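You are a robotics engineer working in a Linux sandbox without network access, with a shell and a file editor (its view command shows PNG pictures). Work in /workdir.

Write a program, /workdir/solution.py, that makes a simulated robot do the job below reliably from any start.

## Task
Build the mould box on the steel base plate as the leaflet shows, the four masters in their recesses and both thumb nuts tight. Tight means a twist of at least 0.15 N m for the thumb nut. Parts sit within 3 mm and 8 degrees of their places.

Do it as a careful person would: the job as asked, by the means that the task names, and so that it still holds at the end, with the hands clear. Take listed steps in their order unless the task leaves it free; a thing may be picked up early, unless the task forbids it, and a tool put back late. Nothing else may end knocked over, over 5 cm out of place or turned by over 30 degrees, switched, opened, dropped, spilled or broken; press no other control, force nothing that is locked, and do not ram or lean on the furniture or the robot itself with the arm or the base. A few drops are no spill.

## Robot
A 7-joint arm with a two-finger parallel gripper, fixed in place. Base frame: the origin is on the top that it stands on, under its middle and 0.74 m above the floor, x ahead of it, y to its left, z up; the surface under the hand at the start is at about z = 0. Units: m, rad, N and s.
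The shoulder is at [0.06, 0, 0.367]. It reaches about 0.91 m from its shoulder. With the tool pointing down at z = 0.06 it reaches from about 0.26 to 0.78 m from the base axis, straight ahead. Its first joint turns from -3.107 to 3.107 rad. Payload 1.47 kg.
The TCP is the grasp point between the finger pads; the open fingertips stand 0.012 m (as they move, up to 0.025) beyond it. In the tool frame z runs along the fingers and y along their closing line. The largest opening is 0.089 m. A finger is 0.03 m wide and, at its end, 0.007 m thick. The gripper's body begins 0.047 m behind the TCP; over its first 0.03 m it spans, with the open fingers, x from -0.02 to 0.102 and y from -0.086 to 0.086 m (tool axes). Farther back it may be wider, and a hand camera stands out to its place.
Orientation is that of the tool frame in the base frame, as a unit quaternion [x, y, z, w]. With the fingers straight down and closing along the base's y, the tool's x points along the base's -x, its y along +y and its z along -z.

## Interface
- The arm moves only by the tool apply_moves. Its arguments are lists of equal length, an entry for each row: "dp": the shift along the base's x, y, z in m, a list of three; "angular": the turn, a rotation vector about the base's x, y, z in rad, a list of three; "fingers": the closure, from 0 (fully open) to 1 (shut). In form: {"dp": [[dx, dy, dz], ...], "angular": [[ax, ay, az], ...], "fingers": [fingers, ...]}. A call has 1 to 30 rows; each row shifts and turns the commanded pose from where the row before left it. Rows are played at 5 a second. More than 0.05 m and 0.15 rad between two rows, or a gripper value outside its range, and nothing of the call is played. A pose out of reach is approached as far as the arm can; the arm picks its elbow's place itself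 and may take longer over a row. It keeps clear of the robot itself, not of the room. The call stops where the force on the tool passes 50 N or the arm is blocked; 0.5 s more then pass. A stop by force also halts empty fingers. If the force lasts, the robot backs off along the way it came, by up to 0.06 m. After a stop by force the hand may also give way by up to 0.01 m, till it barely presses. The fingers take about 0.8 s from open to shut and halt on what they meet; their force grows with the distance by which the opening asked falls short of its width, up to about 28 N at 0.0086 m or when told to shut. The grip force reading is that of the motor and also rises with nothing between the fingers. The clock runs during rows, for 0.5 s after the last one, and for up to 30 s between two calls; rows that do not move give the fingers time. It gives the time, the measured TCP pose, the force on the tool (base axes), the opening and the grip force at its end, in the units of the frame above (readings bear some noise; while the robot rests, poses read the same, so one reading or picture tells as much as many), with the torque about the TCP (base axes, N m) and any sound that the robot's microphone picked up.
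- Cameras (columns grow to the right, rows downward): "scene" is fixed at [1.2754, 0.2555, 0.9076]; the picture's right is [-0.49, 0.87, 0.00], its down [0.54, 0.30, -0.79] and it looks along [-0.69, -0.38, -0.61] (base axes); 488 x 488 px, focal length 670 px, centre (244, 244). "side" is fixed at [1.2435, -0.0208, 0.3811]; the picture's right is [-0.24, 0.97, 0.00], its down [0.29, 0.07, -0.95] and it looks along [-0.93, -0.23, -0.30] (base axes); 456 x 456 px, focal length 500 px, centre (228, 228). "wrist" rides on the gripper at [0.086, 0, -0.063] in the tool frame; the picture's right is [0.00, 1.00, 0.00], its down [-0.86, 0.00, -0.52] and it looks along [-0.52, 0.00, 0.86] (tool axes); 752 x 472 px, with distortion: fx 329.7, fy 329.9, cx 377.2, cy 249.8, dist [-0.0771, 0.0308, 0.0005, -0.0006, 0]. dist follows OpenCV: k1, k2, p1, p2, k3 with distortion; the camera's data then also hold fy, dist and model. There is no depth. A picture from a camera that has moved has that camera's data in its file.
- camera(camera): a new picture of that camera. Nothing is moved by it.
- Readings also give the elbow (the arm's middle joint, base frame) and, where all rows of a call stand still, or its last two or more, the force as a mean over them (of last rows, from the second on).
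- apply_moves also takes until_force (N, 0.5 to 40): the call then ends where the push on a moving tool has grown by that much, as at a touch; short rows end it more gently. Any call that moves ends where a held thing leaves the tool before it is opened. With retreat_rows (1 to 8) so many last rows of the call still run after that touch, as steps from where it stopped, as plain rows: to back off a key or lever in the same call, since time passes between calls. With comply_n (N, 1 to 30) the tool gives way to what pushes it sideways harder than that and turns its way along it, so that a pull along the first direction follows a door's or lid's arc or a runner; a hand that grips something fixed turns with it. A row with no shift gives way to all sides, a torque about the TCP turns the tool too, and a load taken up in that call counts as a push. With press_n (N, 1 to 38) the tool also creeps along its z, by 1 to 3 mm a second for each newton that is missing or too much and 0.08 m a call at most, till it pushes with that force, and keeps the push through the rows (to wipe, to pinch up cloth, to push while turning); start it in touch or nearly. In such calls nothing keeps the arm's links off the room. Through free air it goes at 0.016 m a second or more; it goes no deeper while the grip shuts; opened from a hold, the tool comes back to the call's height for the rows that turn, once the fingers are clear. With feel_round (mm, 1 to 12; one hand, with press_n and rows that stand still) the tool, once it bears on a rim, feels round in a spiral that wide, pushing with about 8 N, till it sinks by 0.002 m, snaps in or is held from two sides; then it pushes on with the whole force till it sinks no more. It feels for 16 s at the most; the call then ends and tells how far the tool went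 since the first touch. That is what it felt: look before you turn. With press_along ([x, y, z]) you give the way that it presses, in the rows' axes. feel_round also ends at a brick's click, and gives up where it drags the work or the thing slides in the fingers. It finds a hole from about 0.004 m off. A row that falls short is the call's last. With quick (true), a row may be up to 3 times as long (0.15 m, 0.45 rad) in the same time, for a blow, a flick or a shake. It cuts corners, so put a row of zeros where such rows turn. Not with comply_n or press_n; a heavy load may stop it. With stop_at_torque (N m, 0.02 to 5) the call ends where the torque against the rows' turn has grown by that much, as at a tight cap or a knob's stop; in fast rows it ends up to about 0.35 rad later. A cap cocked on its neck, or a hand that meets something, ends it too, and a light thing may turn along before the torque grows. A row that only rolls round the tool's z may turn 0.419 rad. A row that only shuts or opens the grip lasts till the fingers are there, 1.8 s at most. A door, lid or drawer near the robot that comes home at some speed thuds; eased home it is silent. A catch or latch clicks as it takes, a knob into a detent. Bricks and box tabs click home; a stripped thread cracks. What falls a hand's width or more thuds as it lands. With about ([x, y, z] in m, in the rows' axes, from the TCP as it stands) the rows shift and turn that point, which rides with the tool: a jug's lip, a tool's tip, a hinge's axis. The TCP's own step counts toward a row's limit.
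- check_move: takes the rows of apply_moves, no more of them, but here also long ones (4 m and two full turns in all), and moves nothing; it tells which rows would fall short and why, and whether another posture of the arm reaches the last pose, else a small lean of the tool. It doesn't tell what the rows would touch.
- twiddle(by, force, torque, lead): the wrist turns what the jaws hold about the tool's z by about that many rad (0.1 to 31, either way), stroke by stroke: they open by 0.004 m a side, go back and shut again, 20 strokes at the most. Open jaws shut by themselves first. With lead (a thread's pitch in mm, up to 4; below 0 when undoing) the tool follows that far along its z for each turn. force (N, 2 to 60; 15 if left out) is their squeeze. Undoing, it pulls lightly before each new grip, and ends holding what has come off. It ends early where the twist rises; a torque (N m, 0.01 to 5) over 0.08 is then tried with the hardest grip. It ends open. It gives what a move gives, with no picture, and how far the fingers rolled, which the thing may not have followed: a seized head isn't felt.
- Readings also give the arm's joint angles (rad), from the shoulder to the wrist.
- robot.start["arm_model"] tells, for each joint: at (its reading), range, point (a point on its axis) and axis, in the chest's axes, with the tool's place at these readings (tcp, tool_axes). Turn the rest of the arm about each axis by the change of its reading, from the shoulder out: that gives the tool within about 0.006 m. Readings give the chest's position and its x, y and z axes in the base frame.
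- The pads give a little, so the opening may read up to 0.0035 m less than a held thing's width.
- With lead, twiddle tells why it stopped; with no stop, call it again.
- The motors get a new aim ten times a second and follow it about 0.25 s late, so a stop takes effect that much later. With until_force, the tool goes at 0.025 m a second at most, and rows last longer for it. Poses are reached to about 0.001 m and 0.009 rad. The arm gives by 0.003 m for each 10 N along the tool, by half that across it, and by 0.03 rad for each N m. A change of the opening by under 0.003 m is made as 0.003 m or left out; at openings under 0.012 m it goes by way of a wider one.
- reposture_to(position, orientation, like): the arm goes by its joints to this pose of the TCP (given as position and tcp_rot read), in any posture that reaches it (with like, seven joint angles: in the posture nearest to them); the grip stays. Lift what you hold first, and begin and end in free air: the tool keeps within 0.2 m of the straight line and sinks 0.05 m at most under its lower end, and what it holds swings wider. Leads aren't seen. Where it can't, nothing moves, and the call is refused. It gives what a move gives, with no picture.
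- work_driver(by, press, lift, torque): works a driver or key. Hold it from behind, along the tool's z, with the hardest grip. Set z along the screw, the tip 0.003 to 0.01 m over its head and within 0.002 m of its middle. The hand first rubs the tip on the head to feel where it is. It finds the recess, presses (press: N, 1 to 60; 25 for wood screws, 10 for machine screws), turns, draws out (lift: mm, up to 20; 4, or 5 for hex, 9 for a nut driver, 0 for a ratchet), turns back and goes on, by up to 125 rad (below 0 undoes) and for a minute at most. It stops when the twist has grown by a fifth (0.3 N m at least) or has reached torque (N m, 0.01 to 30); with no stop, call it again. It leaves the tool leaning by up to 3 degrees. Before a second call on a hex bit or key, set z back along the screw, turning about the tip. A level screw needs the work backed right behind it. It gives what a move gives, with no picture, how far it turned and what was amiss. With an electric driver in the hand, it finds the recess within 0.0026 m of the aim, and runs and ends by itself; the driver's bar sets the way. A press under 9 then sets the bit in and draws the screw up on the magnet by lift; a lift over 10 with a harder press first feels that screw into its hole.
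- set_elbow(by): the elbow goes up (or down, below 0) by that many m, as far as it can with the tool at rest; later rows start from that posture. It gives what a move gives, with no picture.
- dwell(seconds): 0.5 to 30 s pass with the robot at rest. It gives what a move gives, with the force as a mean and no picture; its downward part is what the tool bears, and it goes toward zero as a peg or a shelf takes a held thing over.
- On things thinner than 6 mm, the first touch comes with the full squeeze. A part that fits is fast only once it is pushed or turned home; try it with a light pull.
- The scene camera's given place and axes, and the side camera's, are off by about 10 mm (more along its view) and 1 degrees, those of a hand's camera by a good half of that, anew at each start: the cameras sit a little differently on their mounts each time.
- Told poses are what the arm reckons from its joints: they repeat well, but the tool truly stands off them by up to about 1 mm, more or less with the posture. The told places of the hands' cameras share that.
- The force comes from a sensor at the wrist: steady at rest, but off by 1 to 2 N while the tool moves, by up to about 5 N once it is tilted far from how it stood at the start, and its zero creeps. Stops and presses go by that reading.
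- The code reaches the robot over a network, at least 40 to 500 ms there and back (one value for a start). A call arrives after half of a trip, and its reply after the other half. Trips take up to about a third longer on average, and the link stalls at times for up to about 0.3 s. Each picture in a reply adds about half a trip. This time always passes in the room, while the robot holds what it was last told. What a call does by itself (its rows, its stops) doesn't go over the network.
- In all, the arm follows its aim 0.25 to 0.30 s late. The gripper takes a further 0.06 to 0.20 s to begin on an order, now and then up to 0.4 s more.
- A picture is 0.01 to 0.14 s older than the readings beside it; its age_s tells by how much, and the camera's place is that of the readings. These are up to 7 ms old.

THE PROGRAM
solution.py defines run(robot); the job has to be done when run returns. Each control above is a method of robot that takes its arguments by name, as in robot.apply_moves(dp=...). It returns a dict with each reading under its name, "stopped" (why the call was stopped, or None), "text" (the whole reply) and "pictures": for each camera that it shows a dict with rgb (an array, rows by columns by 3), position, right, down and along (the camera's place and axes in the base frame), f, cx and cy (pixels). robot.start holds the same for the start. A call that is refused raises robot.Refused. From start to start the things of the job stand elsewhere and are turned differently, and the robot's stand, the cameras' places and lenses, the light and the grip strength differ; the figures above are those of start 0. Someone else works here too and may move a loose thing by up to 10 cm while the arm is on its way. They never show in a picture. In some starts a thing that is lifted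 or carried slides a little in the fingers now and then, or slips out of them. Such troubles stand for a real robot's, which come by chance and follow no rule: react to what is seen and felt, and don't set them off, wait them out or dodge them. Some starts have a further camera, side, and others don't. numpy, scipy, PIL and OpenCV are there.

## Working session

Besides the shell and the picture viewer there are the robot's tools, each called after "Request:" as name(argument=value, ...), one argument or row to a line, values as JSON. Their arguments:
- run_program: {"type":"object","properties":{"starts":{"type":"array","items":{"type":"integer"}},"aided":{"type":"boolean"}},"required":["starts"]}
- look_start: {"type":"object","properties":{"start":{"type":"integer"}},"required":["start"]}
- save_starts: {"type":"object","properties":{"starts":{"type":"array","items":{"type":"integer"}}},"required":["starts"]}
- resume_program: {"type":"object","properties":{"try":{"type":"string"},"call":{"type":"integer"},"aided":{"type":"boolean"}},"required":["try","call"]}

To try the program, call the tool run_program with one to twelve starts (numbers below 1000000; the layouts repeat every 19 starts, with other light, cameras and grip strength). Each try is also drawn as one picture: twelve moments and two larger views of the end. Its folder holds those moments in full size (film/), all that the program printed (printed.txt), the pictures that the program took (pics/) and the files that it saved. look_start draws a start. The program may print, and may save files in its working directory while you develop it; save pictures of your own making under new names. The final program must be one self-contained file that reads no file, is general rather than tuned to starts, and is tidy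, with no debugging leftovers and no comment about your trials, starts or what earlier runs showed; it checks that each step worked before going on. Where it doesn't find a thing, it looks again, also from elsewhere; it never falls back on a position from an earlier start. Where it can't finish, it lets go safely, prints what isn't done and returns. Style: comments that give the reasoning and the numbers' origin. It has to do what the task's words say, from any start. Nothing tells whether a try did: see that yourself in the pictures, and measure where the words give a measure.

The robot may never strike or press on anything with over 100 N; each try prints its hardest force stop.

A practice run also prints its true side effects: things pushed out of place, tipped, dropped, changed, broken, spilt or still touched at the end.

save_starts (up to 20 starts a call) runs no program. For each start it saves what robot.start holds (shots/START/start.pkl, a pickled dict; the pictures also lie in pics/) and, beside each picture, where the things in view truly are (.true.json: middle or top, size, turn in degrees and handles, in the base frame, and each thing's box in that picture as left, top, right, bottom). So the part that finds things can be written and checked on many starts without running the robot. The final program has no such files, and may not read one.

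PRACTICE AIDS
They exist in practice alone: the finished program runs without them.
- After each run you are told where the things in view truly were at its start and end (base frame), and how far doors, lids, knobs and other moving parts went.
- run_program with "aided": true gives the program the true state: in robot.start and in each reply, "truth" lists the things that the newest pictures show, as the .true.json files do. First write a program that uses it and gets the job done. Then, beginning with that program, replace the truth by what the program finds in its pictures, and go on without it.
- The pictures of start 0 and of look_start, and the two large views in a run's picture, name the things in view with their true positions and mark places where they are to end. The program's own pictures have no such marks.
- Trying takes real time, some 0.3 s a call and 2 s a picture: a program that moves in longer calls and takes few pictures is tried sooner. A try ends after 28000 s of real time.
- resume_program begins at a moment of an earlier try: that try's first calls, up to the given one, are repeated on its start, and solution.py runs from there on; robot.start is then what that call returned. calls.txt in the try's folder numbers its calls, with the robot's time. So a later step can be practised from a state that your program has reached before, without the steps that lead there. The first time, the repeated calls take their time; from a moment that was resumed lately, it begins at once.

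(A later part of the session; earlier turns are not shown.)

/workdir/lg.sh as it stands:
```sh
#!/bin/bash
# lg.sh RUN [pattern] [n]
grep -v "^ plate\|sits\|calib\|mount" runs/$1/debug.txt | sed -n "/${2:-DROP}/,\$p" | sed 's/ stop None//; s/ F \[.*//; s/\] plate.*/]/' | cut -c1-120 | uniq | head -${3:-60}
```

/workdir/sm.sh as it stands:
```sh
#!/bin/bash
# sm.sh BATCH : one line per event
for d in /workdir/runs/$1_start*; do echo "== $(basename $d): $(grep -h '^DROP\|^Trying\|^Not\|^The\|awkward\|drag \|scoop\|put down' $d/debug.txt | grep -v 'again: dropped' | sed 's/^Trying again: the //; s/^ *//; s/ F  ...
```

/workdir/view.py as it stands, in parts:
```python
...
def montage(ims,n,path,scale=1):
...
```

Request:
run_program(
  starts=[54,55,56,57,58,59,60,61],
  aided=true,
)

```text
start 54: the program ran to its end; ended at 1197 s after 630 calls; force stops 0; side effects: none; picture: runs/031_start54/film.png
truly, at the start (base frame, m): ring master middle [0.529, -0.045, 0.006], turned 47.0 degrees; hexagon master middle [0.518, -0.44, 0.006], turned -155.0 degrees; teardrop master middle [0.611, -0.174, 0.006], turned -125.0 degrees; heart master middle [0.593, -0.425, 0.006], turned 96.0 degrees; corner post middle [0.372, -0.399, 0.022], turned 103.0 degrees; corner post middle [0.495, -0.147, 0.022], turned -144.0 degrees; corner post middle [0.328, -0.142, 0.022], turned 17.0 degrees; corner post middle [0.417, -0.217, 0.022], turned 54.0 degrees; long wall middle [0.307, -0.294, 0.024], turned 178.0 degrees; long wall middle [0.306, -0.324, 0.024], turned 178.0 degrees; short wall middle [0.309, -0.234, 0.024], turned 178.0 degrees; short wall middle [0.308, -0.264, 0.024], turned 178.0 degrees; clamp frame middle [0.736, -0.312, 0.004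], turned -103.0 degrees; thumb nut middle [0.484, -0.195, 0.008], turned -74.0 degrees; thumb nut middle [0.79, -0.176, 0.008], turned 8.0 degrees; wall rack middle [0.308, -0.279, 0.008], turned 178.0 degrees
truly, at the end (base frame, m): ring master middle [0.547, -0.342, 0.019], turned -73.0 degrees; hexagon master middle [0.5, -0.342, 0.019], turned 120.0 degrees; teardrop master middle [0.547, -0.308, 0.019], turned 90.0 degrees; heart master middle [0.501, -0.308, 0.019], turned -180.0 degrees; corner post middle [0.581, -0.368, 0.03], turned 0.0 degrees; corner post middle [0.467, -0.368, 0.03], turned 180.0 degrees; corner post middle [0.467, -0.282, 0.03], turned 90.0 degrees; corner post middle [0.581, -0.282, 0.03], turned 0.0 degrees; long wall middle [0.524, -0.283, 0.034], turned 180.0 degrees; long wall middle [0.31, -0.233, 0.024], turned 178.0 degrees; short wall middle [0.581, -0.325, 0.034], turned 90.0 degrees; short wall middle [0.467, -0.325, 0.034], turned 90.0 degrees; clamp frame middle [0.736, -0.312, 0.004], turned -103.0 degrees; thumb nut middle [0.484, -0.195, 0.008], turned -74.0 degrees; thumb nut middle [0.79, -0.176, 0.008], turned 8.0 degrees; wall rack middle [0.308, -0.278, 0.008], turned 178.0 degrees
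Trying again: dropped teardrop master.
Trying again: dropped corner post.
Trying again: dropped long wall.
Trying again: the arm refused a move (it found no way there; nothing moved).
Trying again: the arm refused a move (it found no way there; nothing moved).
Trying again: the arm refused a move (it found no way there; nothing moved).
Trying again: the arm refused a move (it found no way there; nothing moved).
Trying again: the arm refused a move (it found no way there; nothing moved).
real 2066 cpu 120

start 55: the program ran to its end; ended at 1540 s after 810 calls; force stops 0; side effects: none; picture: runs/031_start55/film.png
truly, at the start (base frame, m): ring master middle [0.363, -0.156, 0.006], turned -36.0 degrees; hexagon master middle [0.636, -0.231, 0.006], turned 171.0 degrees; teardrop master middle [0.262, -0.411, 0.006], turned 33.0 degrees; heart master middle [0.422, -0.162, 0.006], turned -96.0 degrees; corner post middle [0.35, -0.396, 0.022], turned -141.0 degrees; corner post middle [0.396, -0.43, 0.022], turned 89.0 degrees; corner post middle [0.491, -0.233, 0.022], turned 159.0 degrees; corner post middle [0.493, -0.459, 0.022], turned 5.0 degrees; long wall middle [0.309, -0.3, 0.024], turned 180.0 degrees; long wall middle [0.309, -0.33, 0.024], turned 180.0 degrees; short wall middle [0.309, -0.24, 0.024], turned 180.0 degrees; short wall middle [0.309, -0.27, 0.024], turned 180.0 degrees; clamp frame middle [0.761, -0.289, 0.004], turned -89.0 degrees; thumb nut middle [0.555, -0.447, 0.008], turned -76.0 degrees; thumb nut middle [0.644, -0.165, 0.008], turned 130.0 degrees; wall rack middle [0.309, -0.285, 0.008], turned 180.0 degrees
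truly, at the end (base frame, m): ring master middle [0.548, -0.342, 0.019], turned -126.0 degrees; hexagon master middle [0.501, -0.343, 0.019], turned 60.0 degrees; teardrop master middle [0.548, -0.309, 0.019], turned -90.0 degrees; heart master middle [0.501, -0.308, 0.019], turned -177.0 degrees; corner post middle [0.467, -0.368, 0.03], turned -180.0 degrees; corner post middle [0.581, -0.282, 0.03], turned 0.0 degrees; corner post middle [0.581, -0.368, 0.03], turned -90.0 degrees; corner post middle [0.467, -0.282, 0.03], turned 91.0 degrees; long wall middle [0.306, -0.33, 0.024], turned -1.0 degrees; long wall middle [0.34, -0.309, 0.017], turned 179.0 degrees; short wall middle [0.581, -0.326, 0.034], turned 90.0 degrees; short wall middle [0.468, -0.326, 0.034], turned 90.0 degrees; clamp frame middle [0.761, -0.289, 0.004], turned -89.0 degrees; thumb nut middle [0.555, -0.447, 0.008], turned -76.0 degrees; thumb nut middle [0.644, -0.165, 0.008], turned 130.0 degrees; wall rack middle [0.309, -0.286, 0.008], turned 179.0 degrees
Trying again: dropped teardrop master.
Trying again: the part slipped out of the fingers.
Trying again: dropped corner post.
Trying again: dropped long wall.
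Trying again: the long wall is not where it was seen.
Trying again: the long wall is not where it was seen.
Trying again: the fingers did not get the long wall.
Trying again: the fingers did not get the long wall.
real 2565 cpu 231

start 56: the program ran to its end; ended at 2173 s after 1026 calls; force stops 0; side effects: none; picture: runs/031_start56/film.png
truly, at the start (base frame, m): ring master middle [0.608, -0.144, 0.006], turned 29.0 degrees; hexagon master middle [0.513, -0.145, 0.006], turned -114.0 degrees; teardrop master middle [0.437, -0.175, 0.006], turned -77.0 degrees; heart master middle [0.401, -0.229, 0.006], turned 49.0 degrees; corner post middle [0.462, -0.433, 0.022], turned -179.0 degrees; corner post middle [0.252, -0.444, 0.022], turned 31.0 degrees; corner post middle [0.297, -0.414, 0.022], turned 103.0 degrees; corner post middle [0.173, -0.433, 0.022], turned 78.0 degrees; long wall middle [0.239, -0.319, 0.024], turned 180.0 degrees; long wall middle [0.239, -0.349, 0.024], turned 180.0 degrees; short wall middle [0.239, -0.259, 0.024], turned 180.0 degrees; short wall middle [0.239, -0.289, 0.024], turned 180.0 degrees; clamp frame middle [0.638, -0.33, 0.004], turned 77.0 degrees; thumb nut middle [0.619, -0.043, 0.008], turned -84.0 degrees; thumb nut middle [0.483, -0.2, 0.008], turned -173.0 degrees; moulding base plate middle [0.424, -0.325, 0.033], turned 180.0 degrees
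truly, at the end (base frame, m): ring master middle [0.448, -0.342, 0.019], turned -32.0 degrees; hexagon master middle [0.4, -0.342, 0.019], turned -180.0 degrees; teardrop master middle [0.447, -0.308, 0.019], turned -90.0 degrees; heart master middle [0.4, -0.307, 0.019], turned 180.0 degrees; corner post middle [0.367, -0.368, 0.03], turned -179.0 degrees; corner post middle [0.481, -0.282, 0.03], turned -1.0 degrees; corner post middle [0.48, -0.368, 0.03], turned -90.0 degrees; corner post middle [0.367, -0.282, 0.03], turned -179.0 degrees; long wall middle [0.424, -0.282, 0.034], turned 0.0 degrees; long wall middle [0.424, -0.368, 0.034], turned 0.0 degrees; short wall middle [0.367, -0.325, 0.034], turned 89.0 degrees; short wall middle [0.48, -0.325, 0.034], turned 90.0 degrees; clamp frame middle [0.424, -0.324, 0.056], turned 180.0 degrees; thumb nut middle [0.507, -0.325, 0.067], turned 71.0 degrees; thumb nut middle [0.341, -0.325, 0.067], turned -152.0 degrees; moulding base plate middle [0.424, -0.325, 0.033], turned 180.0 degrees
Trying again: dropped teardrop master.
Trying again: the part slipped out of the fingers.
Trying again: dropped corner post.
Trying again: dropped long wall.
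Trying again: the part slipped out of the fingers.
Trying again: dropped clamp frame.
Trying again: dropped thumb nut.
The mould box is built, and both thumb nuts are tight.
real 3574 cpu 239

start 57: the program ran to its end; ended at 2033 s after 941 calls; force stops 0; side effects: none; picture: runs/031_start57/film.png
truly, at the start (base frame, m): ring master middle [0.383, -0.173, 0.006], turned -53.0 degrees; hexagon master middle [0.562, -0.154, 0.006], turned 25.0 degrees; teardrop master middle [0.288, -0.441, 0.006], turned 129.0 degrees; heart master middle [0.469, -0.205, 0.006], turned 144.0 degrees; corner post middle [0.417, -0.221, 0.022], turned 39.0 degrees; corner post middle [0.505, -0.441, 0.022], turned 33.0 degrees; corner post middle [0.184, -0.422, 0.022], turned 153.0 degrees; corner post middle [0.239, -0.056, 0.022], turned -179.0 degrees; long wall middle [0.223, -0.326, 0.024], turned -165.0 degrees; long wall middle [0.231, -0.355, 0.024], turned -165.0 degrees; short wall middle [0.208, -0.268, 0.024], turned -165.0 degrees; short wall middle [0.215, -0.297, 0.024], turned -165.0 degrees; clamp frame middle [0.638, -0.319, 0.004], turned -100.0 degrees; thumb nut middle [0.641, -0.068, 0.008], turned -69.0 degrees; thumb nut middle [0.449, -0.146, 0.008], turned -145.0 degrees; mould box leaflet middle [0.422, -0.58, 0.133], turned 178.0 degrees
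truly, at the end (base frame, m): ring master middle [0.448, -0.342, 0.019], turned -113.0 degrees; hexagon master middle [0.401, -0.342, 0.019], turned -60.0 degrees; teardrop master middle [0.448, -0.307, 0.019], turned -90.0 degrees; heart master middle [0.4, -0.307, 0.019], turned 180.0 degrees; corner post middle [0.482, -0.367, 0.03], turned -90.0 degrees; corner post middle [0.482, -0.281, 0.03], turned 0.0 degrees; corner post middle [0.368, -0.367, 0.03], turned -180.0 degrees; corner post middle [0.368, -0.281, 0.03], turned 91.0 degrees; long wall middle [0.425, -0.281, 0.034], turned -180.0 degrees; long wall middle [0.426, -0.367, 0.034], turned -180.0 degrees; short wall middle [0.368, -0.324, 0.034], turned 90.0 degrees; short wall middle [0.482, -0.324, 0.034], turned 91.0 degrees; clamp frame middle [0.425, -0.324, 0.056], turned 0.0 degrees; thumb nut middle [0.342, -0.325, 0.067], turned 37.0 degrees; thumb nut middle [0.508, -0.324, 0.067], turned -31.0 degrees; moulding base plate middle [0.425, -0.324, 0.033], turned -180.0 degrees
Trying again: dropped heart master.
Trying again: dropped corner post.
Trying again: dropped long wall.
Trying again: dropped clamp frame.
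Trying again: dropped thumb nut.
Trying again: the thumb nut is not where it was seen.
The mould box is built, and both thumb nuts are tight.
real 3429 cpu 164

start 58: the program ran to its end; ended at 2492 s after 1047 calls; force stops 0; side effects: none; picture: runs/031_start58/film.png
truly, at the start (base frame, m): ring master middle [0.487, -0.118, 0.006], turned 50.0 degrees; hexagon master middle [0.501, -0.39, 0.006], turned -32.0 degrees; teardrop master middle [0.391, -0.305, 0.006], turned 160.0 degrees; heart master middle [0.605, -0.149, 0.006], turned -80.0 degrees; corner post middle [0.425, -0.052, 0.022], turned 150.0 degrees; corner post middle [0.554, -0.157, 0.022], turned -116.0 degrees; corner post middle [0.311, -0.332, 0.022], turned 33.0 degrees; corner post middle [0.447, -0.165, 0.022], turned -93.0 degrees; long wall middle [0.335, -0.22, 0.024], turned 180.0 degrees; long wall middle [0.335, -0.25, 0.024], turned 180.0 degrees; short wall middle [0.335, -0.16, 0.024], turned 180.0 degrees; short wall middle [0.335, -0.19, 0.024], turned 180.0 degrees; clamp frame middle [0.735, -0.209, 0.004], turned -98.0 degrees; thumb nut middle [0.568, -0.075, 0.008], turned 156.0 degrees; thumb nut middle [0.383, -0.107, 0.008], turned -48.0 degrees; mould box leaflet middle [0.442, -0.529, 0.133], turned -177.0 degrees
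truly, at the end (base frame, m): ring master middle [0.548, -0.292, 0.019], turned -40.0 degrees; hexagon master middle [0.501, -0.292, 0.019], turned 180.0 degrees; teardrop master middle [0.548, -0.258, 0.019], turned -91.0 degrees; heart master middle [0.5, -0.258, 0.019], turned -180.0 degrees; corner post middle [0.467, -0.232, 0.03], turned 90.0 degrees; corner post middle [0.581, -0.318, 0.03], turned -90.0 degrees; corner post middle [0.467, -0.318, 0.03], turned -180.0 degrees; corner post middle [0.581, -0.232, 0.03], turned 0.0 degrees; long wall middle [0.524, -0.232, 0.034], turned 180.0 degrees; long wall middle [0.525, -0.318, 0.034], turned 180.0 degrees; short wall middle [0.468, -0.276, 0.034], turned 90.0 degrees; short wall middle [0.582, -0.276, 0.034], turned 90.0 degrees; clamp frame middle [0.525, -0.275, 0.056], turned 0.0 degrees; thumb nut middle [0.607, -0.275, 0.067], turned -49.0 degrees; thumb nut middle [0.441, -0.275, 0.067], turned -162.0 degrees; moulding base plate middle [0.524, -0.275, 0.033], turned -180.0 degrees
Trying again: dropped hexagon master.
Trying again: dropped corner post.
Trying again: dropped short wall.
Trying again: dropped clamp frame.
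Trying again: dropped thumb nut.
Trying again: the thumb nut is not where it was seen.
Trying again: the thumb nut is not where it was seen.
Trying again: the thumb nut is not where it was seen.
real 3699 cpu 225

start 59: the program ran to its end; ended at 1927 s after 934 calls; force stops 0; side effects: none; picture: runs/031_start59/film.png
truly, at the start (base frame, m): ring master middle [0.459, -0.175, 0.006], turned -178.0 degrees; hexagon master middle [0.368, -0.119, 0.006], turned -67.0 degrees; teardrop master middle [0.302, -0.013, 0.006], turned -142.0 degrees; heart master middle [0.471, -0.128, 0.006], turned -61.0 degrees; corner post middle [0.256, 0.011, 0.022], turned 108.0 degrees; corner post middle [0.286, -0.152, 0.022], turned -37.0 degrees; corner post middle [0.304, -0.394, 0.022], turned 135.0 degrees; corner post middle [0.375, -0.386, 0.022], turned -47.0 degrees; long wall middle [0.166, -0.382, 0.024], turned -178.0 degrees; long wall middle [0.167, -0.412, 0.024], turned -178.0 degrees; short wall middle [0.164, -0.322, 0.024], turned -178.0 degrees; short wall middle [0.165, -0.352, 0.024], turned -178.0 degrees; clamp frame middle [0.578, -0.303, 0.004], turned 82.0 degrees; thumb nut middle [0.468, -0.051, 0.008], turned 165.0 degrees; thumb nut middle [0.204, -0.211, 0.008], turned 42.0 degrees; moulding base plate middle [0.374, -0.275, 0.033], turned 180.0 degrees
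truly, at the end (base frame, m): ring master middle [0.398, -0.292, 0.019], turned -147.0 degrees; hexagon master middle [0.35, -0.291, 0.019], turned -120.0 degrees; teardrop master middle [0.398, -0.258, 0.019], turned -90.0 degrees; heart master middle [0.35, -0.257, 0.019], turned -180.0 degrees; corner post middle [0.317, -0.231, 0.03], turned 90.0 degrees; corner post middle [0.317, -0.317, 0.03], turned -180.0 degrees; corner post middle [0.431, -0.232, 0.03], turned 0.0 degrees; corner post middle [0.431, -0.318, 0.03], turned -90.0 degrees; long wall middle [0.374, -0.232, 0.034], turned 179.0 degrees; long wall middle [0.374, -0.317, 0.034], turned 180.0 degrees; short wall middle [0.317, -0.274, 0.034], turned 90.0 degrees; short wall middle [0.431, -0.275, 0.034], turned 90.0 degrees; clamp frame middle [0.374, -0.275, 0.056], turned 180.0 degrees; thumb nut middle [0.291, -0.275, 0.067], turned -137.0 degrees; thumb nut middle [0.457, -0.275, 0.067], turned -69.0 degrees; moulding base plate middle [0.374, -0.275, 0.033], turned 180.0 degrees
Trying again: the teardrop master is not where it was seen.
Trying again: dropped ring master.
Trying again: dropped corner post.
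Trying again: dropped long wall.
Trying again: dropped clamp frame.
Trying again: dropped thumb nut.
Trying again: the thumb nut is not where it was seen.
The mould box is built, and both thumb nuts are tight.
real 3268 cpu 161

start 60: the program ran to its end; ended at 1741 s after 763 calls; force stops 0; side effects: none; picture: runs/031_start60/film.png
truly, at the start (base frame, m): ring master middle [0.652, -0.205, 0.006], turned -44.0 degrees; hexagon master middle [0.439, -0.28, 0.006], turned 177.0 degrees; teardrop master middle [0.728, -0.172, 0.006], turned 129.0 degrees; heart master middle [0.578, -0.252, 0.006], turned 163.0 degrees; corner post middle [0.583, 0.059, 0.022], turned -167.0 degrees; corner post middle [0.518, -0.264, 0.022], turned -109.0 degrees; corner post middle [0.695, -0.096, 0.022], turned 105.0 degrees; corner post middle [0.634, -0.019, 0.022], turned -65.0 degrees; long wall middle [0.701, -0.276, 0.024], turned -45.0 degrees; long wall middle [0.722, -0.255, 0.024], turned -45.0 degrees; short wall middle [0.658, -0.319, 0.024], turned -45.0 degrees; short wall middle [0.68, -0.298, 0.024], turned -45.0 degrees; clamp frame middle [0.459, 0.054, 0.004], turned 47.0 degrees; thumb nut middle [0.234, 0.016, 0.008], turned -46.0 degrees; thumb nut middle [0.304, -0.012, 0.008], turned -93.0 degrees; hair stick leaflet middle [0.367, 0.466, 0.133], turned -45.0 degrees
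truly, at the end (base frame, m): ring master middle [0.562, -0.079, 0.019], turned -61.0 degrees; hexagon master middle [0.594, -0.112, 0.019], turned -105.0 degrees; teardrop master middle [0.537, -0.103, 0.019], turned 45.0 degrees; heart master middle [0.57, -0.137, 0.019], turned -45.0 degrees; corner post middle [0.575, -0.178, 0.03], turned -135.0 degrees; corner post middle [0.636, -0.118, 0.03], turned -45.0 degrees; corner post middle [0.495, -0.097, 0.03], turned 135.0 degrees; corner post middle [0.556, -0.037, 0.03], turned 45.0 degrees; long wall middle [0.535, -0.138, 0.034], turned -45.0 degrees; long wall middle [0.596, -0.078, 0.034], turned -45.0 degrees; short wall middle [0.605, -0.148, 0.034], turned 45.0 degrees; short wall middle [0.526, -0.067, 0.034], turned 45.0 degrees; clamp frame middle [0.565, -0.107, 0.056], turned -45.0 degrees; thumb nut middle [0.624, -0.166, 0.067], turned 24.0 degrees; thumb nut middle [0.507, -0.049, 0.067], turned 81.0 degrees; moulding base plate middle [0.566, -0.107, 0.033], turned -45.0 degrees
Trying again: dropped ring master.
Trying again: dropped corner post.
Trying again: dropped long wall.
Trying again: dropped clamp frame.
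Trying again: dropped thumb nut.
The mould box is built, and both thumb nuts are tight.
real 3047 cpu 94

start 61: the program ran to its end; ended at 1632 s after 831 calls; force stops 0; side effects: none; picture: runs/031_start61/film.png
truly, at the start (base frame, m): ring master middle [0.725, -0.02, 0.006], turned -163.0 degrees; hexagon master middle [0.757, -0.08, 0.006], turned 100.0 degrees; teardrop master middle [0.399, -0.048, 0.006], turned -110.0 degrees; heart master middle [0.406, -0.345, 0.006], turned -110.0 degrees; corner post middle [0.294, -0.087, 0.022], turned -128.0 degrees; corner post middle [0.481, -0.107, 0.022], turned 49.0 degrees; corner post middle [0.388, -0.101, 0.022], turned 108.0 degrees; corner post middle [0.542, -0.357, 0.022], turned -83.0 degrees; long wall middle [0.311, -0.264, 0.024], turned 173.0 degrees; long wall middle [0.307, -0.293, 0.024], turned 173.0 degrees; short wall middle [0.318, -0.204, 0.024], turned 173.0 degrees; short wall middle [0.315, -0.234, 0.024], turned 173.0 degrees; clamp frame middle [0.719, -0.268, 0.004], turned -96.0 degrees; thumb nut middle [0.534, -0.07, 0.008], turned 151.0 degrees; thumb nut middle [0.62, -0.337, 0.008], turned -173.0 degrees
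truly, at the end (base frame, m): ring master middle [0.548, -0.243, 0.019], turned 108.0 degrees; hexagon master middle [0.5, -0.242, 0.019], turned 60.0 degrees; teardrop master middle [0.548, -0.208, 0.019], turned -90.0 degrees; heart master middle [0.501, -0.208, 0.019], turned -180.0 degrees; corner post middle [0.581, -0.269, 0.03], turned -90.0 degrees; corner post middle [0.581, -0.182, 0.03], turned 0.0 degrees; corner post middle [0.467, -0.269, 0.03], turned 180.0 degrees; corner post middle [0.467, -0.182, 0.03], turned 90.0 degrees; long wall middle [0.525, -0.182, 0.034], turned 180.0 degrees; long wall middle [0.525, -0.269, 0.034], turned -180.0 degrees; short wall middle [0.467, -0.226, 0.034], turned 91.0 degrees; short wall middle [0.582, -0.226, 0.034], turned 90.0 degrees; clamp frame middle [0.524, -0.226, 0.056], turned -180.0 degrees; thumb nut middle [0.607, -0.225, 0.067], turned -23.0 degrees; thumb nut middle [0.441, -0.225, 0.067], turned 32.0 degrees; moulding base plate middle [0.524, -0.225, 0.033], turned 180.0 degrees
Trying again: the part slipped out of the fingers.
Trying again: dropped teardrop master.
Trying again: the part slipped out of the fingers.
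Trying again: dropped corner post.
Trying again: dropped long wall.
Trying again: the part slipped out of the fingers.
Trying again: dropped thumb nut.
Trying again: the part slipped out of the fingers.
real 2924 cpu 94
```

```bash
cd /workdir; ./sm.sh 031 900; echo; grep -n "" runs/031_start54/debug.txt | grep -v " plate\|sits" | sed -n '/DROP long/,$p' | cut -c1-150 | head -40; python3 - <<'EOF'
import pickle, numpy as np
start, log = pickle.load(open('runs/031_start54/log.pkl','rb'))
k = next(i for i,(n,kw,r) in enumerate(log) if isinstance(r,str))
for n,kw,r in log[k-6:k+14]:
    if isinstance(r,str): print(n, 'REFUSED', np.round(kw['position'],3), np.round(kw['like'],2))
    elif n!='camera': print(n, len(kw.get('dp',[])), np.round(r['position'],3), np.round(r['joint angles'],2), r['stopped'])
EOF
```

```text
== 031_start54: DROP teardrop master at [-43.-55.83.] t 191|awkward 7.8|down|DROP corner post at [ -9.58.116.] t 498|DROP long wall at [183.12.114.] t 918|awkward 4.6|down|scoop 9.3|13 arm refused a move (it found no way there; nothing moved).|down|Not finished, as the same step keeps failing.|
== 031_start55: DROP teardrop master at [147.71.83.] t 180|part slipped out of the fingers.|DROP corner post at [127.106.116.] t 466|DROP long wall at [147.3.129.] t 770|awkward 4.3|long wall is not where it was seen.|awkward 4.4|long wall is not where it was seen.|7 fingers did not get the long wall.|awkward 4.4|long wall is not where it was seen.|awkward 4.5|long wall is not where it was seen.|fingers did not get the long wall.|awkward 2.2|down|part slipped out of the fingers.|Not finished, as the same step keeps failing.|
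== 031_start56: DROP teardrop master at [-20.-17.57.] t 190|part slipped out of the fingers.|DROP corner post at [-37.-23.116.] t 583|awkward 8.8|down|DROP long wall at [ 0.-43.109.] t 1033|awkward 4.4|down|part slipped out of the fingers.|scoop 8.9|down|awkward 4.9|down|scoop 8.9|down|DROP clamp frame at [-133.12.110.] t 1638|DROP thumb nut at [-81.-23.104.] t 1712|awkward 2.5|down|OK|
== 031_start57: DROP heart master at [ 23.-14.83.] t 225|awkward 8.2|down|awkward 2.1|down|DROP corner post at [ 114.-105.101.] t 630|DROP long wall at [ 77.38.109.] t 965|awkward inf|drag [ 6.-34.] lean 0|awkward 0.8|down|scoop 9.2|DROP clamp frame at [-169.-15.110.] t 1313|DROP thumb nut at [-145.-82.97.] t 1396|thumb nut is not where it was seen.|awkward 16.3|down|awkward 5.3|down|OK|
== 031_start58: DROP hexagon master at [23.21.83.] t 178|DROP corner post at [213.57.101.] t 407|DROP short wall at [ 175.-116.129.] t 766|DROP clamp frame at [-165.-73.110.] t 1054|DROP thumb nut at [ 140.-168.82.] t 1319|awkward 2.7|thumb nut is not where it was seen.|awkward 2.8|thumb nut is not where it was seen.|awkward 1.9|thumb nut is not where it was seen.|awkward 11.8|fingers did not get the thumb nut.|awkward 9.8|thumb nut is not where it was seen.|awkward 1.7|fingers did not get the thumb nut.|awkward 2.6|thumb nut is not where it was seen.|awkward 10.0|thumb nut is not where it was seen.|awkward 10.5|thumb nut is not where it was seen.|awkward 2.1|thumb nut is not where it was seen.|awkward 5.4|down|OK|
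== 031_start59: teardrop master is not where it was seen.|DROP ring master at [-24.17.83.] t 303|awkward 3.0|down|awkward 2.9|down|DROP corner post at [ 16.-106.101.] t 659|DROP long wall at [207.137.99.] t 994|awkward 4.7|down|scoop 10.5|DROP clamp frame at [-106.35.110.] t 1215|DROP thumb nut at [ -8.-73.102.] t 1466|awkward 17.0|down|awkward 12.9|thumb nut is not where it was seen.|awkward 7.2|down|OK|
== 031_start60: DROP ring master at [130.-9.113.] t 274|awkward 4.4|down|DROP corner post at [-14.111.101.] t 531|DROP long wall at [197.-33.114.] t 907|DROP clamp frame at [-235.36.110.] t 1091|DROP thumb nut at [-237.-105.82.] t 1174|awkward 5.8|down|awkward 2.0|down|OK|
== 031_start61: part slipped out of the fingers.|DROP teardrop master at [ 32.-93.83.] t 234|part slipped out of the fingers.|awkward 2.3|down|DROP corner post at [ 24.-95.101.] t 530|DROP long wall at [214.37.129.] t 857|part slipped out of the fingers.|awkward 1.3|DROP thumb nut at [-96.112.97.] t 1259|part slipped out of the fingers.|thumb nut is not where it was seen.|awkward 2.3|down|part slipped out of the fingers.|OK|

144:DROP long wall at [183.  12. 114.] t 918
145:Trying again: dropped long wall.
146:  rack 1.92@308,-279,7/0 1.85@308,-279,7/0
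147:  long wall 0.83@301,-324,24/0 0.74@313,-234,24/0
148:  long wall 1.74@322,-291,17/90 1.72@322,-291,17/90
149:  rack 1.91@308,-279,7/0 1.84@308,-279,7/0
150:  long wall 0.93@312,-234,24/0 0.81@313,-324,24/0
151:  long wall 1.86@322,-291,17/90 1.86@322,-291,17/90
152:long wall: cost inf t 982
153:  awkward 4.6 of 78
154:  near: met 0.84 moved [ 0.4 -0.  -0.3] 0.5
155:  ground -0.8
156:  grip 36.0 of 36 stop None err [ 0.   0.1 -0.6] F [-0.6, -0.8, 0.4]
157:  rests [inf inf inf inf 9.9 9.6 6.  6.  5.3 5.2 6.6 6.  5.9 6.3 6.1 6.5 6.8 7.9
158: 6.3 6.7 6.6 6.8 6.3 7. ]
159:  put down at [ 334. -245.   17.] tilt 90 tool 0
160:  down 0.3
161:  rack 1.86@308,-279,7/0 1.83@308,-279,7/0
162:  long wall 0.82@316,-324,24/0 0.61@323,-235,24/0
163:  long wall 1.86@335,-227,17/90 1.86@335,-227,17/90
164:  rack 1.90@308,-279,7/0 1.88@308,-279,7/0
165:  long wall 0.94@298,-293,24/0 0.83@297,-320,24/0
166:  long wall 1.88@335,-227,17/90 1.88@335,-227,17/90
167:long wall: cost inf t 1094
168:  near: met 0.83 moved [0.5 0.  0.7] 0.1
169:  scoop 9.3 F [0.2, 2.0, 8.4]
170:  grip 4.1 of 4 stop None err [-0.5  0.3  0. ] F [0.1, 0.1, 0.1]
171:Trying again: the arm refused a move (it found no way there; nothing moved).
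172:Trying again: the arm refused a move (it found no way there; nothing moved).
173:Trying again: the arm refused a move (it found no way there; nothing moved).
174:Trying again: the arm refused a move (it found no way there; nothing moved).
175:Trying again: the arm refused a move (it found no way there; nothing moved).
176:Trying again: the arm refused a move (it found no way there; nothing moved).
177:Trying again: the arm refused a move (it found no way there; nothing moved).
178:Trying again: the arm refused a move (it found no way there; nothing moved).
179:Trying again: the arm refused a move (it found no way there; nothing moved).
180:Trying again: the arm refused a move (it found no way there; nothing moved).
181:Trying again: the arm refused a move (it found no way there; nothing moved).
182:Trying again: the arm refused a move (it found no way there; nothing moved).
183:Trying again: the arm refused a move (it found no way there; nothing moved).
apply_moves 10 [ 0.335 -0.202  0.031] [ 0.83  0.97 -0.95  2.57 -1.38  0.13  1.52] None
apply_moves 3 [ 0.335 -0.202  0.033] [ 0.84  0.96 -0.94  2.57 -1.36  0.15  1.51] None
apply_moves 12 [ 0.335 -0.202  0.066] [ 0.88  0.8  -1.03  2.65 -1.34  0.22  1.38] None
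apply_moves 3 [ 0.335 -0.202  0.066] [ 0.88  0.8  -1.03  2.65 -1.34  0.22  1.38] None
apply_moves 13 [ 0.335 -0.202  0.134] [ 1.58  0.   -2.21  2.72  0.01  0.43 -0.61] None
apply_moves 2 [ 0.335 -0.202  0.184] [ 1.69  0.25 -2.29  2.68  0.31  0.65 -0.83] None
reposture_to REFUSED [ 0.336 -0.202  0.185] [-0.63 -0.17 -0.    2.69  0.    0.62 -0.6 ]
apply_moves 7 [ 0.386 -0.24   0.2  ] [ 1.54  0.01 -2.17  2.46  0.02  0.69 -0.61] None
apply_moves 2 [ 0.386 -0.24   0.25 ] [ 1.6   0.18 -2.25  2.4   0.18  0.86 -0.74] None
reposture_to REFUSED [ 0.386 -0.24   0.25 ] [-0.63 -0.11  0.    2.4   0.    0.85 -0.6 ]
apply_moves 5 [ 0.386 -0.24   0.2  ] [ 1.54  0.01 -2.17  2.46  0.02  0.69 -0.61] None
apply_moves 2 [ 0.386 -0.239  0.249] [ 1.55  0.19 -2.2   2.4   0.21  0.86 -0.76] None
reposture_to REFUSED [ 0.386 -0.24   0.25 ] [-0.63 -0.11  0.    2.4   0.    0.85 -0.6 ]
apply_moves 5 [ 0.386 -0.24   0.2  ] [ 1.47  0.02 -2.1   2.46  0.03  0.69 -0.62] None
apply_moves 2 [ 0.386 -0.24   0.25 ] [ 1.57  0.18 -2.22  2.4   0.2   0.86 -0.75] None
reposture_to REFUSED [ 0.386 -0.24   0.25 ] [-0.63 -0.11  0.    2.4   0.    0.85 -0.6 ]
apply_moves 5 [ 0.386 -0.24   0.2  ] [ 1.5   0.02 -2.13  2.46  0.02  0.69 -0.62] None
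apply_moves 2 [ 0.386 -0.24   0.25 ] [ 1.56  0.19 -2.21  2.4   0.2   0.86 -0.75] None
reposture_to REFUSED [ 0.386 -0.24   0.25 ] [-0.63 -0.11  0.    2.4   0.    0.85 -0.6 ]
apply_moves 5 [ 0.386 -0.24   0.2  ] [ 1.49  0.02 -2.13  2.46  0.03  0.69 -0.62] None
```

```bash
cd /workdir; ./lg.sh 031_start55 "DROP long" 90; ls runs/031_start55 runs/031_start54 | grep "state_1[01]"
```

```text
DROP long wall at [147.   3. 129.] t 770
Trying again: dropped long wall.
  rack 1.89@310,-286,7/0 1.83@310,-286,7/0
  long wall 1.27@309,-300,24/0 0.71@296,-330,24/0 0.68@314,-241,24/0
  long wall 1.91@337,-318,21/65 1.91@337,-318,22/64 1.90@337,-318,22/65
  rack 1.90@310,-285,7/0 1.85@310,-285,7/0
  long wall 1.41@310,-300,24/0 0.71@321,-239,24/0 0.66@305,-333,24/0
  long wall 1.86@337,-317,21/69 1.86@337,-317,21/68 1.86@337,-317,21/68
long wall: cost inf t 829
  awkward 4.3 of 78
  near: met 0.20 moved [-0.6  0.  -2. ] 2.6
Trying again: the long wall is not where it was seen.
  rack 1.91@310,-286,7/0 1.84@310,-286,7/0
  long wall 1.36@310,-300,24/0 0.83@317,-238,24/0 0.83@322,-332,24/0
  long wall 1.91@337,-317,21/67 1.91@337,-317,21/67 1.91@337,-317,21/68
long wall: cost inf t 875
  awkward 4.4 of 78
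  near: met 0.24 moved [ 0.1 -0.  -1.6] 1.8
Trying again: the long wall is not where it was seen.
  rack 1.90@310,-286,7/0 1.84@310,-286,8/0
  long wall 1.34@309,-300,24/0 0.83@322,-332,24/0 0.81@318,-238,24/0
  long wall 1.90@337,-317,22/67 1.89@337,-317,22/67 1.89@337,-317,22/67
long wall: cost 2.66 t 919
  near: met 0.62 moved [-0.2  0.5 -0. ] 0.0
  grip 9.6 of 4 err [ 0.9 -1.2  4. ]
Trying again: the fingers did not get the long wall.
  rack 1.89@310,-286,7/0 1.82@310,-286,7/0
  long wall 1.29@311,-300,24/0 0.84@318,-332,24/0 0.72@314,-241,24/0
  long wall 1.85@338,-318,21/66 1.85@338,-318,21/66 1.84@338,-318,21/66
long wall: cost 3.09 t 977
  near: met 0.44 moved [-0.1 -1.7  0. ] 2.0
  grip 14.1 of 4 stop stopped in row 5: the force on the tool changed by as much as was asked; the commanded pose now li
Trying again: the fingers did not get the long wall.
  rack 1.88@310,-286,7/0 1.81@310,-286,8/0
  long wall 1.27@311,-300,24/0 0.84@320,-332,24/0 0.78@315,-241,24/0
  long wall 1.85@338,-317,22/66 1.78@338,-316,17/90 1.78@338,-316,17/90
long wall: cost 4.67 t 1024
  near: met 0.62 moved [-0.   0.6 -0. ] -0.1
  grip 14.1 of 4 stop stopped in row 5: the force on the tool changed by as much as was asked; the commanded pose now li
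Trying again: the fingers did not get the long wall.
  rack 1.89@310,-286,7/0 1.82@310,-286,7/0
  long wall 1.26@310,-300,24/0 0.84@318,-332,24/0 0.75@314,-241,24/0
  long wall 1.85@338,-317,21/67 1.79@338,-316,17/90 1.79@338,-316,17/90
long wall: cost 5.10 t 1074
  near: met 0.42 moved [-0.5 -1.6  0. ] 1.5
  grip 14.1 of 4 stop stopped in row 5: the force on the tool changed by as much as was asked; the commanded pose now li
Trying again: the fingers did not get the long wall.
  rack 1.87@310,-286,7/0 1.81@310,-286,8/0
  long wall 1.26@310,-299,24/0 0.83@319,-332,24/0 0.73@314,-241,24/0
  long wall 1.87@338,-317,21/67 1.74@338,-316,17/90 1.74@338,-316,17/90
long wall: cost 6.75 t 1120
  near: met 0.61 moved [-0.1  0.6 -0. ] -0.2
  grip 14.1 of 4 stop stopped in row 5: the force on the tool changed by as much as was asked; the commanded pose now li
Trying again: the fingers did not get the long wall.
  rack 1.89@310,-286,7/0 1.81@310,-286,7/0
  long wall 1.26@310,-300,24/0 0.84@318,-332,24/0 0.74@314,-241,24/0
  long wall 1.86@338,-318,21/67 1.80@338,-317,17/90 1.80@338,-317,17/90
long wall: cost 7.12 t 1170
  near: met 0.43 moved [-0.6 -1.5  0. ] 2.0
  grip 7.2 of 4 err [ 1.  -1.5  4.5]
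Trying again: the fingers did not get the long wall.
  rack 1.89@310,-286,7/0 1.82@310,-286,7/0
  long wall 1.27@311,-299,24/0 0.85@320,-332,24/0 0.76@314,-241,24/0
  long wall 1.87@339,-318,21/67 1.87@339,-318,21/67 1.87@339,-318,21/67
long wall: cost 8.71 t 1222
  near: met 0.66 moved [ 0.   0.6 -0. ] -0.2
  grip 14.1 of 4 stop stopped in row 5: the force on the tool changed by as much as was asked; the commanded pose now li
Trying again: the fingers did not get the long wall.
  rack 1.86@310,-286,7/0 1.79@310,-286,7/0
  long wall 1.28@311,-300,24/0 0.80@320,-332,24/0 0.76@314,-242,24/0
  long wall 1.82@339,-318,21/67 1.78@339,-317,17/90 1.78@339,-317,17/90
long wall: cost 9.10 t 1270
long wall: cost 9.12 t 1270
  awkward 4.4 of 78
  near: met 0.23 moved [ 0.3  0.  -0.8] -0.4
Trying again: the long wall is not where it was seen.
  rack 1.91@310,-286,7/0 1.85@310,-286,7/0
  long wall 1.34@312,-300,24/0 0.78@318,-238,24/0 0.70@322,-332,24/0
  long wall 1.91@339,-317,21/67 1.91@339,-317,21/67 1.91@339,-317,21/67
long wall: cost 9.10 t 1310
long wall: cost 9.12 t 1310
  awkward 4.5 of 78
  near: met 0.27 moved [-0.9 -0.   1.4] 1.9
Trying again: the long wall is not where it was seen.
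  rack 1.91@310,-286,7/0 1.84@310,-286,8/0
  long wall 1.36@312,-300,24/0 0.80@318,-238,24/0 0.74@322,-332,24/0
  long wall 1.90@339,-317,22/67 1.90@339,-317,22/67 1.90@339,-317,22/67
long wall: cost 8.90 t 1350
  near: met 0.48 moved [ 0.2 -1.8  0. ] 0.9
  grip 8.0 of 4 err [ 1.2 -2.6  4.5]
state_10_call0425.pkl
state_11_call0462.pkl
state_11_call0489.pkl
state_11_call0539.pkl
state_10_call0408.pkl
state_10_call0435.pkl
state_10_call0471.pkl
state_10_call0492.pkl
state_10_call0518.pkl
state_10_call0543.pkl
state_10_call0565.pkl
state_10_call0590.pkl
state_10_call0612.pkl
state_10_call0638.pkl
state_10_call0660.pkl
state_10_call0681.pkl
state_10_call0702.pkl
state_10_call0728.pkl
state_10_call0786.pkl
```

```bash
cd /workdir; ls runs/031_start55/pics | tail -3; grep -n "camera" runs/031_start55/calls.txt | awk -F: '{print $2}' | awk '$1>435 && $1<545' | cut -c1-60 | head -24; cat tr.py; python3 tr.py 031_start55 "long wall" 765 1000 | head -20; cat view.py | head -30
```

```text
860_wrist.png
866_wrist.json
866_wrist.png
440 778.8 s camera
445 785.6 s camera
450 792.3 s camera
455 815.5 s camera
460 822.3 s camera
465 829.1 s camera
471 852.5 s camera
476 861.2 s camera
481 868.0 s camera
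486 875.0 s camera
492 896.3 s camera
497 905.2 s camera
502 911.9 s camera
507 918.7 s camera
513 940.7 s camera
523 963.5 s camera
528 970.3 s camera
533 977.1 s camera
539 1000.2 s camera
import pickle,sys,numpy as np
from scipy.spatial.transform import Rotation as R
np.set_printoptions(suppress=True,linewidth=200)
run,name,t0,t1=sys.argv[1],sys.argv[2],float(sys.argv[3]),float(sys.argv[4])
s,l=pickle.load(open(f'runs/{run}/log.pkl','rb'))
for i,(n,kw,r) in enumerate(l):
    if isinstance(r,dict) and 'position' in r and t0<=r['time_s']<=t1:
        p=np.array(r['position'])*1000; M=R.from_quat(r['tcp_rot']).as_matrix()
        T=sorted([t for t in r.get('truth') or [] if name in t['name']],key=lambda t:np.linalg.norm(np.array(t['centre'])*1000-p))[:1]
        print(i,n[:5],round(r['time_s']),p.round(1),'z',M[:,2].round(2),'w',round(r['gripper_width']*1000,1),'F',r['force'],(r['stopped'] or '')[:12],*[((np.array(t['centre'])*1000).round().tolist(),t['yaw'],t['tilt']) for t in T])
432 apply 766 [ 308.5 -330.7   70.7] z [-0.  0. -1.] w 4.0 F [0.7, 0.2, 0.1]  ([308.0, -330.0, 45.0], 179.0, 0)
433 apply 768 [ 308.7 -330.8  128.8] z [-0.  0. -1.] w 4.0 F [0.7, -0.1, -0.4]  ([309.0, -331.0, 103.0], 179.0, 0)
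434 apply 770 [ 378.5 -327.8  128.5] z [-0. -0. -1.] w 16.0 F [0.7, 0.2, 0.2]  ([337.0, -317.0, 22.0], 180.0, 66)
435 apply 771 [ 378.1 -328.1  128.1] z [-0. -0. -1.] w 16.0 F [0.4, 0.3, 0.1]  ([337.0, -317.0, 22.0], 180.0, 66)
436 apply 774 [ 280.2 -297.5  197.2] z [ 0. -0. -1.] w 16.0 F [0.5, -0.2, 0.0]  ([309.0, -298.0, 24.0], 180.0, 9)
437 repos 778 [ 280.4 -297.8  196.7] z [-0.  0. -1.] w 16.0 F [0.8, -0.1, 0.0]  ([309.0, -298.0, 24.0], 180.0, 9)
438 apply 779 [ 280.4 -297.8  196.7] z [-0.  0. -1.] w 16.0 F [1.0, -0.1, 0.0]  ([309.0, -298.0, 24.0], 180.0, 9)
440 apply 780 [ 280.4 -297.8  196.7] z [-0.  0. -1.] w 16.0 F [0.9, -0.1, 0.1]  ([309.0, -298.0, 24.0], 180.0, 9)
441 apply 781 [ 330.4 -308.4  196.9] z [-0.  0. -1.] w 16.0 F [0.5, 0.2, -0.1]  ([309.0, -298.0, 24.0], 180.0, 9)
442 repos 784 [ 330.3 -309.   196.6] z [-0.  0. -1.] w 16.0 F [0.5, 0.0, 0.3]  ([309.0, -298.0, 24.0], 180.0, 9)
443 apply 786 [ 330.3 -309.   196.6] z [-0.  0. -1.] w 16.0 F [0.5, 0.0, 0.2]  ([309.0, -298.0, 24.0], 180.0, 9)
445 apply 787 [ 330.3 -309.   196.6] z [-0.  0. -1.] w 16.0 F [0.5, 0.0, 0.2]  ([309.0, -298.0, 24.0], 180.0, 9)
446 apply 788 [ 324.8 -257.8  197.5] z [ 0. -0. -1.] w 16.0 F [0.5, 0.0, 0.2]  ([309.0, -298.0, 24.0], 180.0, 9)
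447 repos 791 [ 324.9 -257.9  197. ] z [ 0. -0. -1.] w 16.0 F [0.6, 0.3, 0.1]  ([309.0, -298.0, 24.0], 180.0, 9)
448 apply 792 [ 324.9 -258.   197.1] z [ 0. -0. -1.] w 16.0 F [0.6, 0.3, 0.0]  ([309.0, -298.0, 24.0], 180.0, 9)
450 apply 807 [ 324.9 -257.9  197.1] z [ 0. -0. -1.] w 16.0 F [0.5, 0.4, 0.1]  ([309.0, -298.0, 24.0], 180.0, 9)
451 apply 809 [ 348.7 -340.5  197.1] z [ 0.  0. -1.] w 16.0 F [0.7, 0.4, 0.3]  ([337.0, -317.0, 22.0], 180.0, 66)
452 repos 814 [ 349.2 -340.4  196.8] z [ 0.  0. -1.] w 16.0 F [0.6, 0.1, 0.3]  ([337.0, -317.0, 22.0], 180.0, 66)
453 apply 815 [ 349.2 -340.4  196.8] z [ 0.  0. -1.] w 16.0 F [0.7, 0.3, 0.3]  ([337.0, -317.0, 22.0], 180.0, 66)
455 apply 817 [ 349.2 -340.4  196.8] z [ 0.  0. -1.] w 16.0 F [0.6, 0.3, 0.4]  ([337.0, -317.0, 22.0], 180.0, 66)
import cv2,numpy as np,pickle
def montage(ims,n,path,scale=1):
    ims=list(ims)
    H=max(i.shape[0] for i in ims);W=max(i.shape[1] for i in ims)
    ims=[cv2.copyMakeBorder(i,0,H-i.shape[0],0,W-i.shape[1],0) for i in ims]
    while len(ims)%n: ims.append(np.zeros_like(ims[0]))
    m=np.vstack([np.hstack(ims[k:k+n]) for k in range(0,len(ims),n)])
    if scale!=1: m=cv2.resize(m,None,fx=scale,fy=scale,interpolation=cv2.INTER_CUBIC if scale>1 else cv2.INTER_AREA)
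    cv2.imwrite(path,m[...,::-1])Exception ignored on flushing sys.stdout:
BrokenPipeError: [Errno 32] Broken pipe
```

```bash
cd /workdir; python3 - <<'EOF'
import cv2
from view import montage
ims=[cv2.imread(f'runs/031_start55/pics/{k:03d}_wrist.png')[...,::-1] for k in (460,465,471,513)]
montage([i[40:400,150:600] for i in ims],2,'/tmp/m.png',1.4)
EOF
```

```text
[ WARN:0@0.028] global loadsave.cpp:275 findDecoder imread_('runs/031_start55/pics/460_wrist.png'): can't open/read file: check file path/integrity
Traceback (most recent call last):
  File "<stdin>", line 3, in <module>
TypeError: 'NoneType' object is not subscriptable
```

View /tmp/m.png

```text
The path /tmp/m.png does not exist. Please provide a valid path.
```

```bash
cd /workdir; ls runs/031_start55/pics | grep png | awk -F_ '$1>430 && $1<545' | tr '\n' ' '; python3 - <<'EOF'
import cv2, glob
from view import montage
fs=[f for f in sorted(glob.glob('runs/031_start55/pics/*_wrist.png')) if 435<int(f.split('/')[-1][:3])<545]
print(fs[4],fs[5],fs[6],fs[14])
ims=[cv2.imread(f)[...,::-1] for f in (fs[4],fs[5],fs[6],fs[14])]
montage([i[40:400,150:600] for i in ims],2,'/tmp/m.png',1.4)
EOF
```

```text
433_wrist.png 439_wrist.png 449_wrist.png 456_wrist.png 461_wrist.png 466_wrist.png 472_wrist.png 478_wrist.png 489_wrist.png 494_wrist.png 500_wrist.png 505_wrist.png 510_wrist.png 515_wrist.png 522_wrist.png 527_wrist.png 532_wrist.png 537_wrist.png 544_wrist.png runs/031_start55/pics/466_wrist.png runs/031_start55/pics/472_wrist.png runs/031_start55/pics/478_wrist.png runs/031_start55/pics/527_wrist.png
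```

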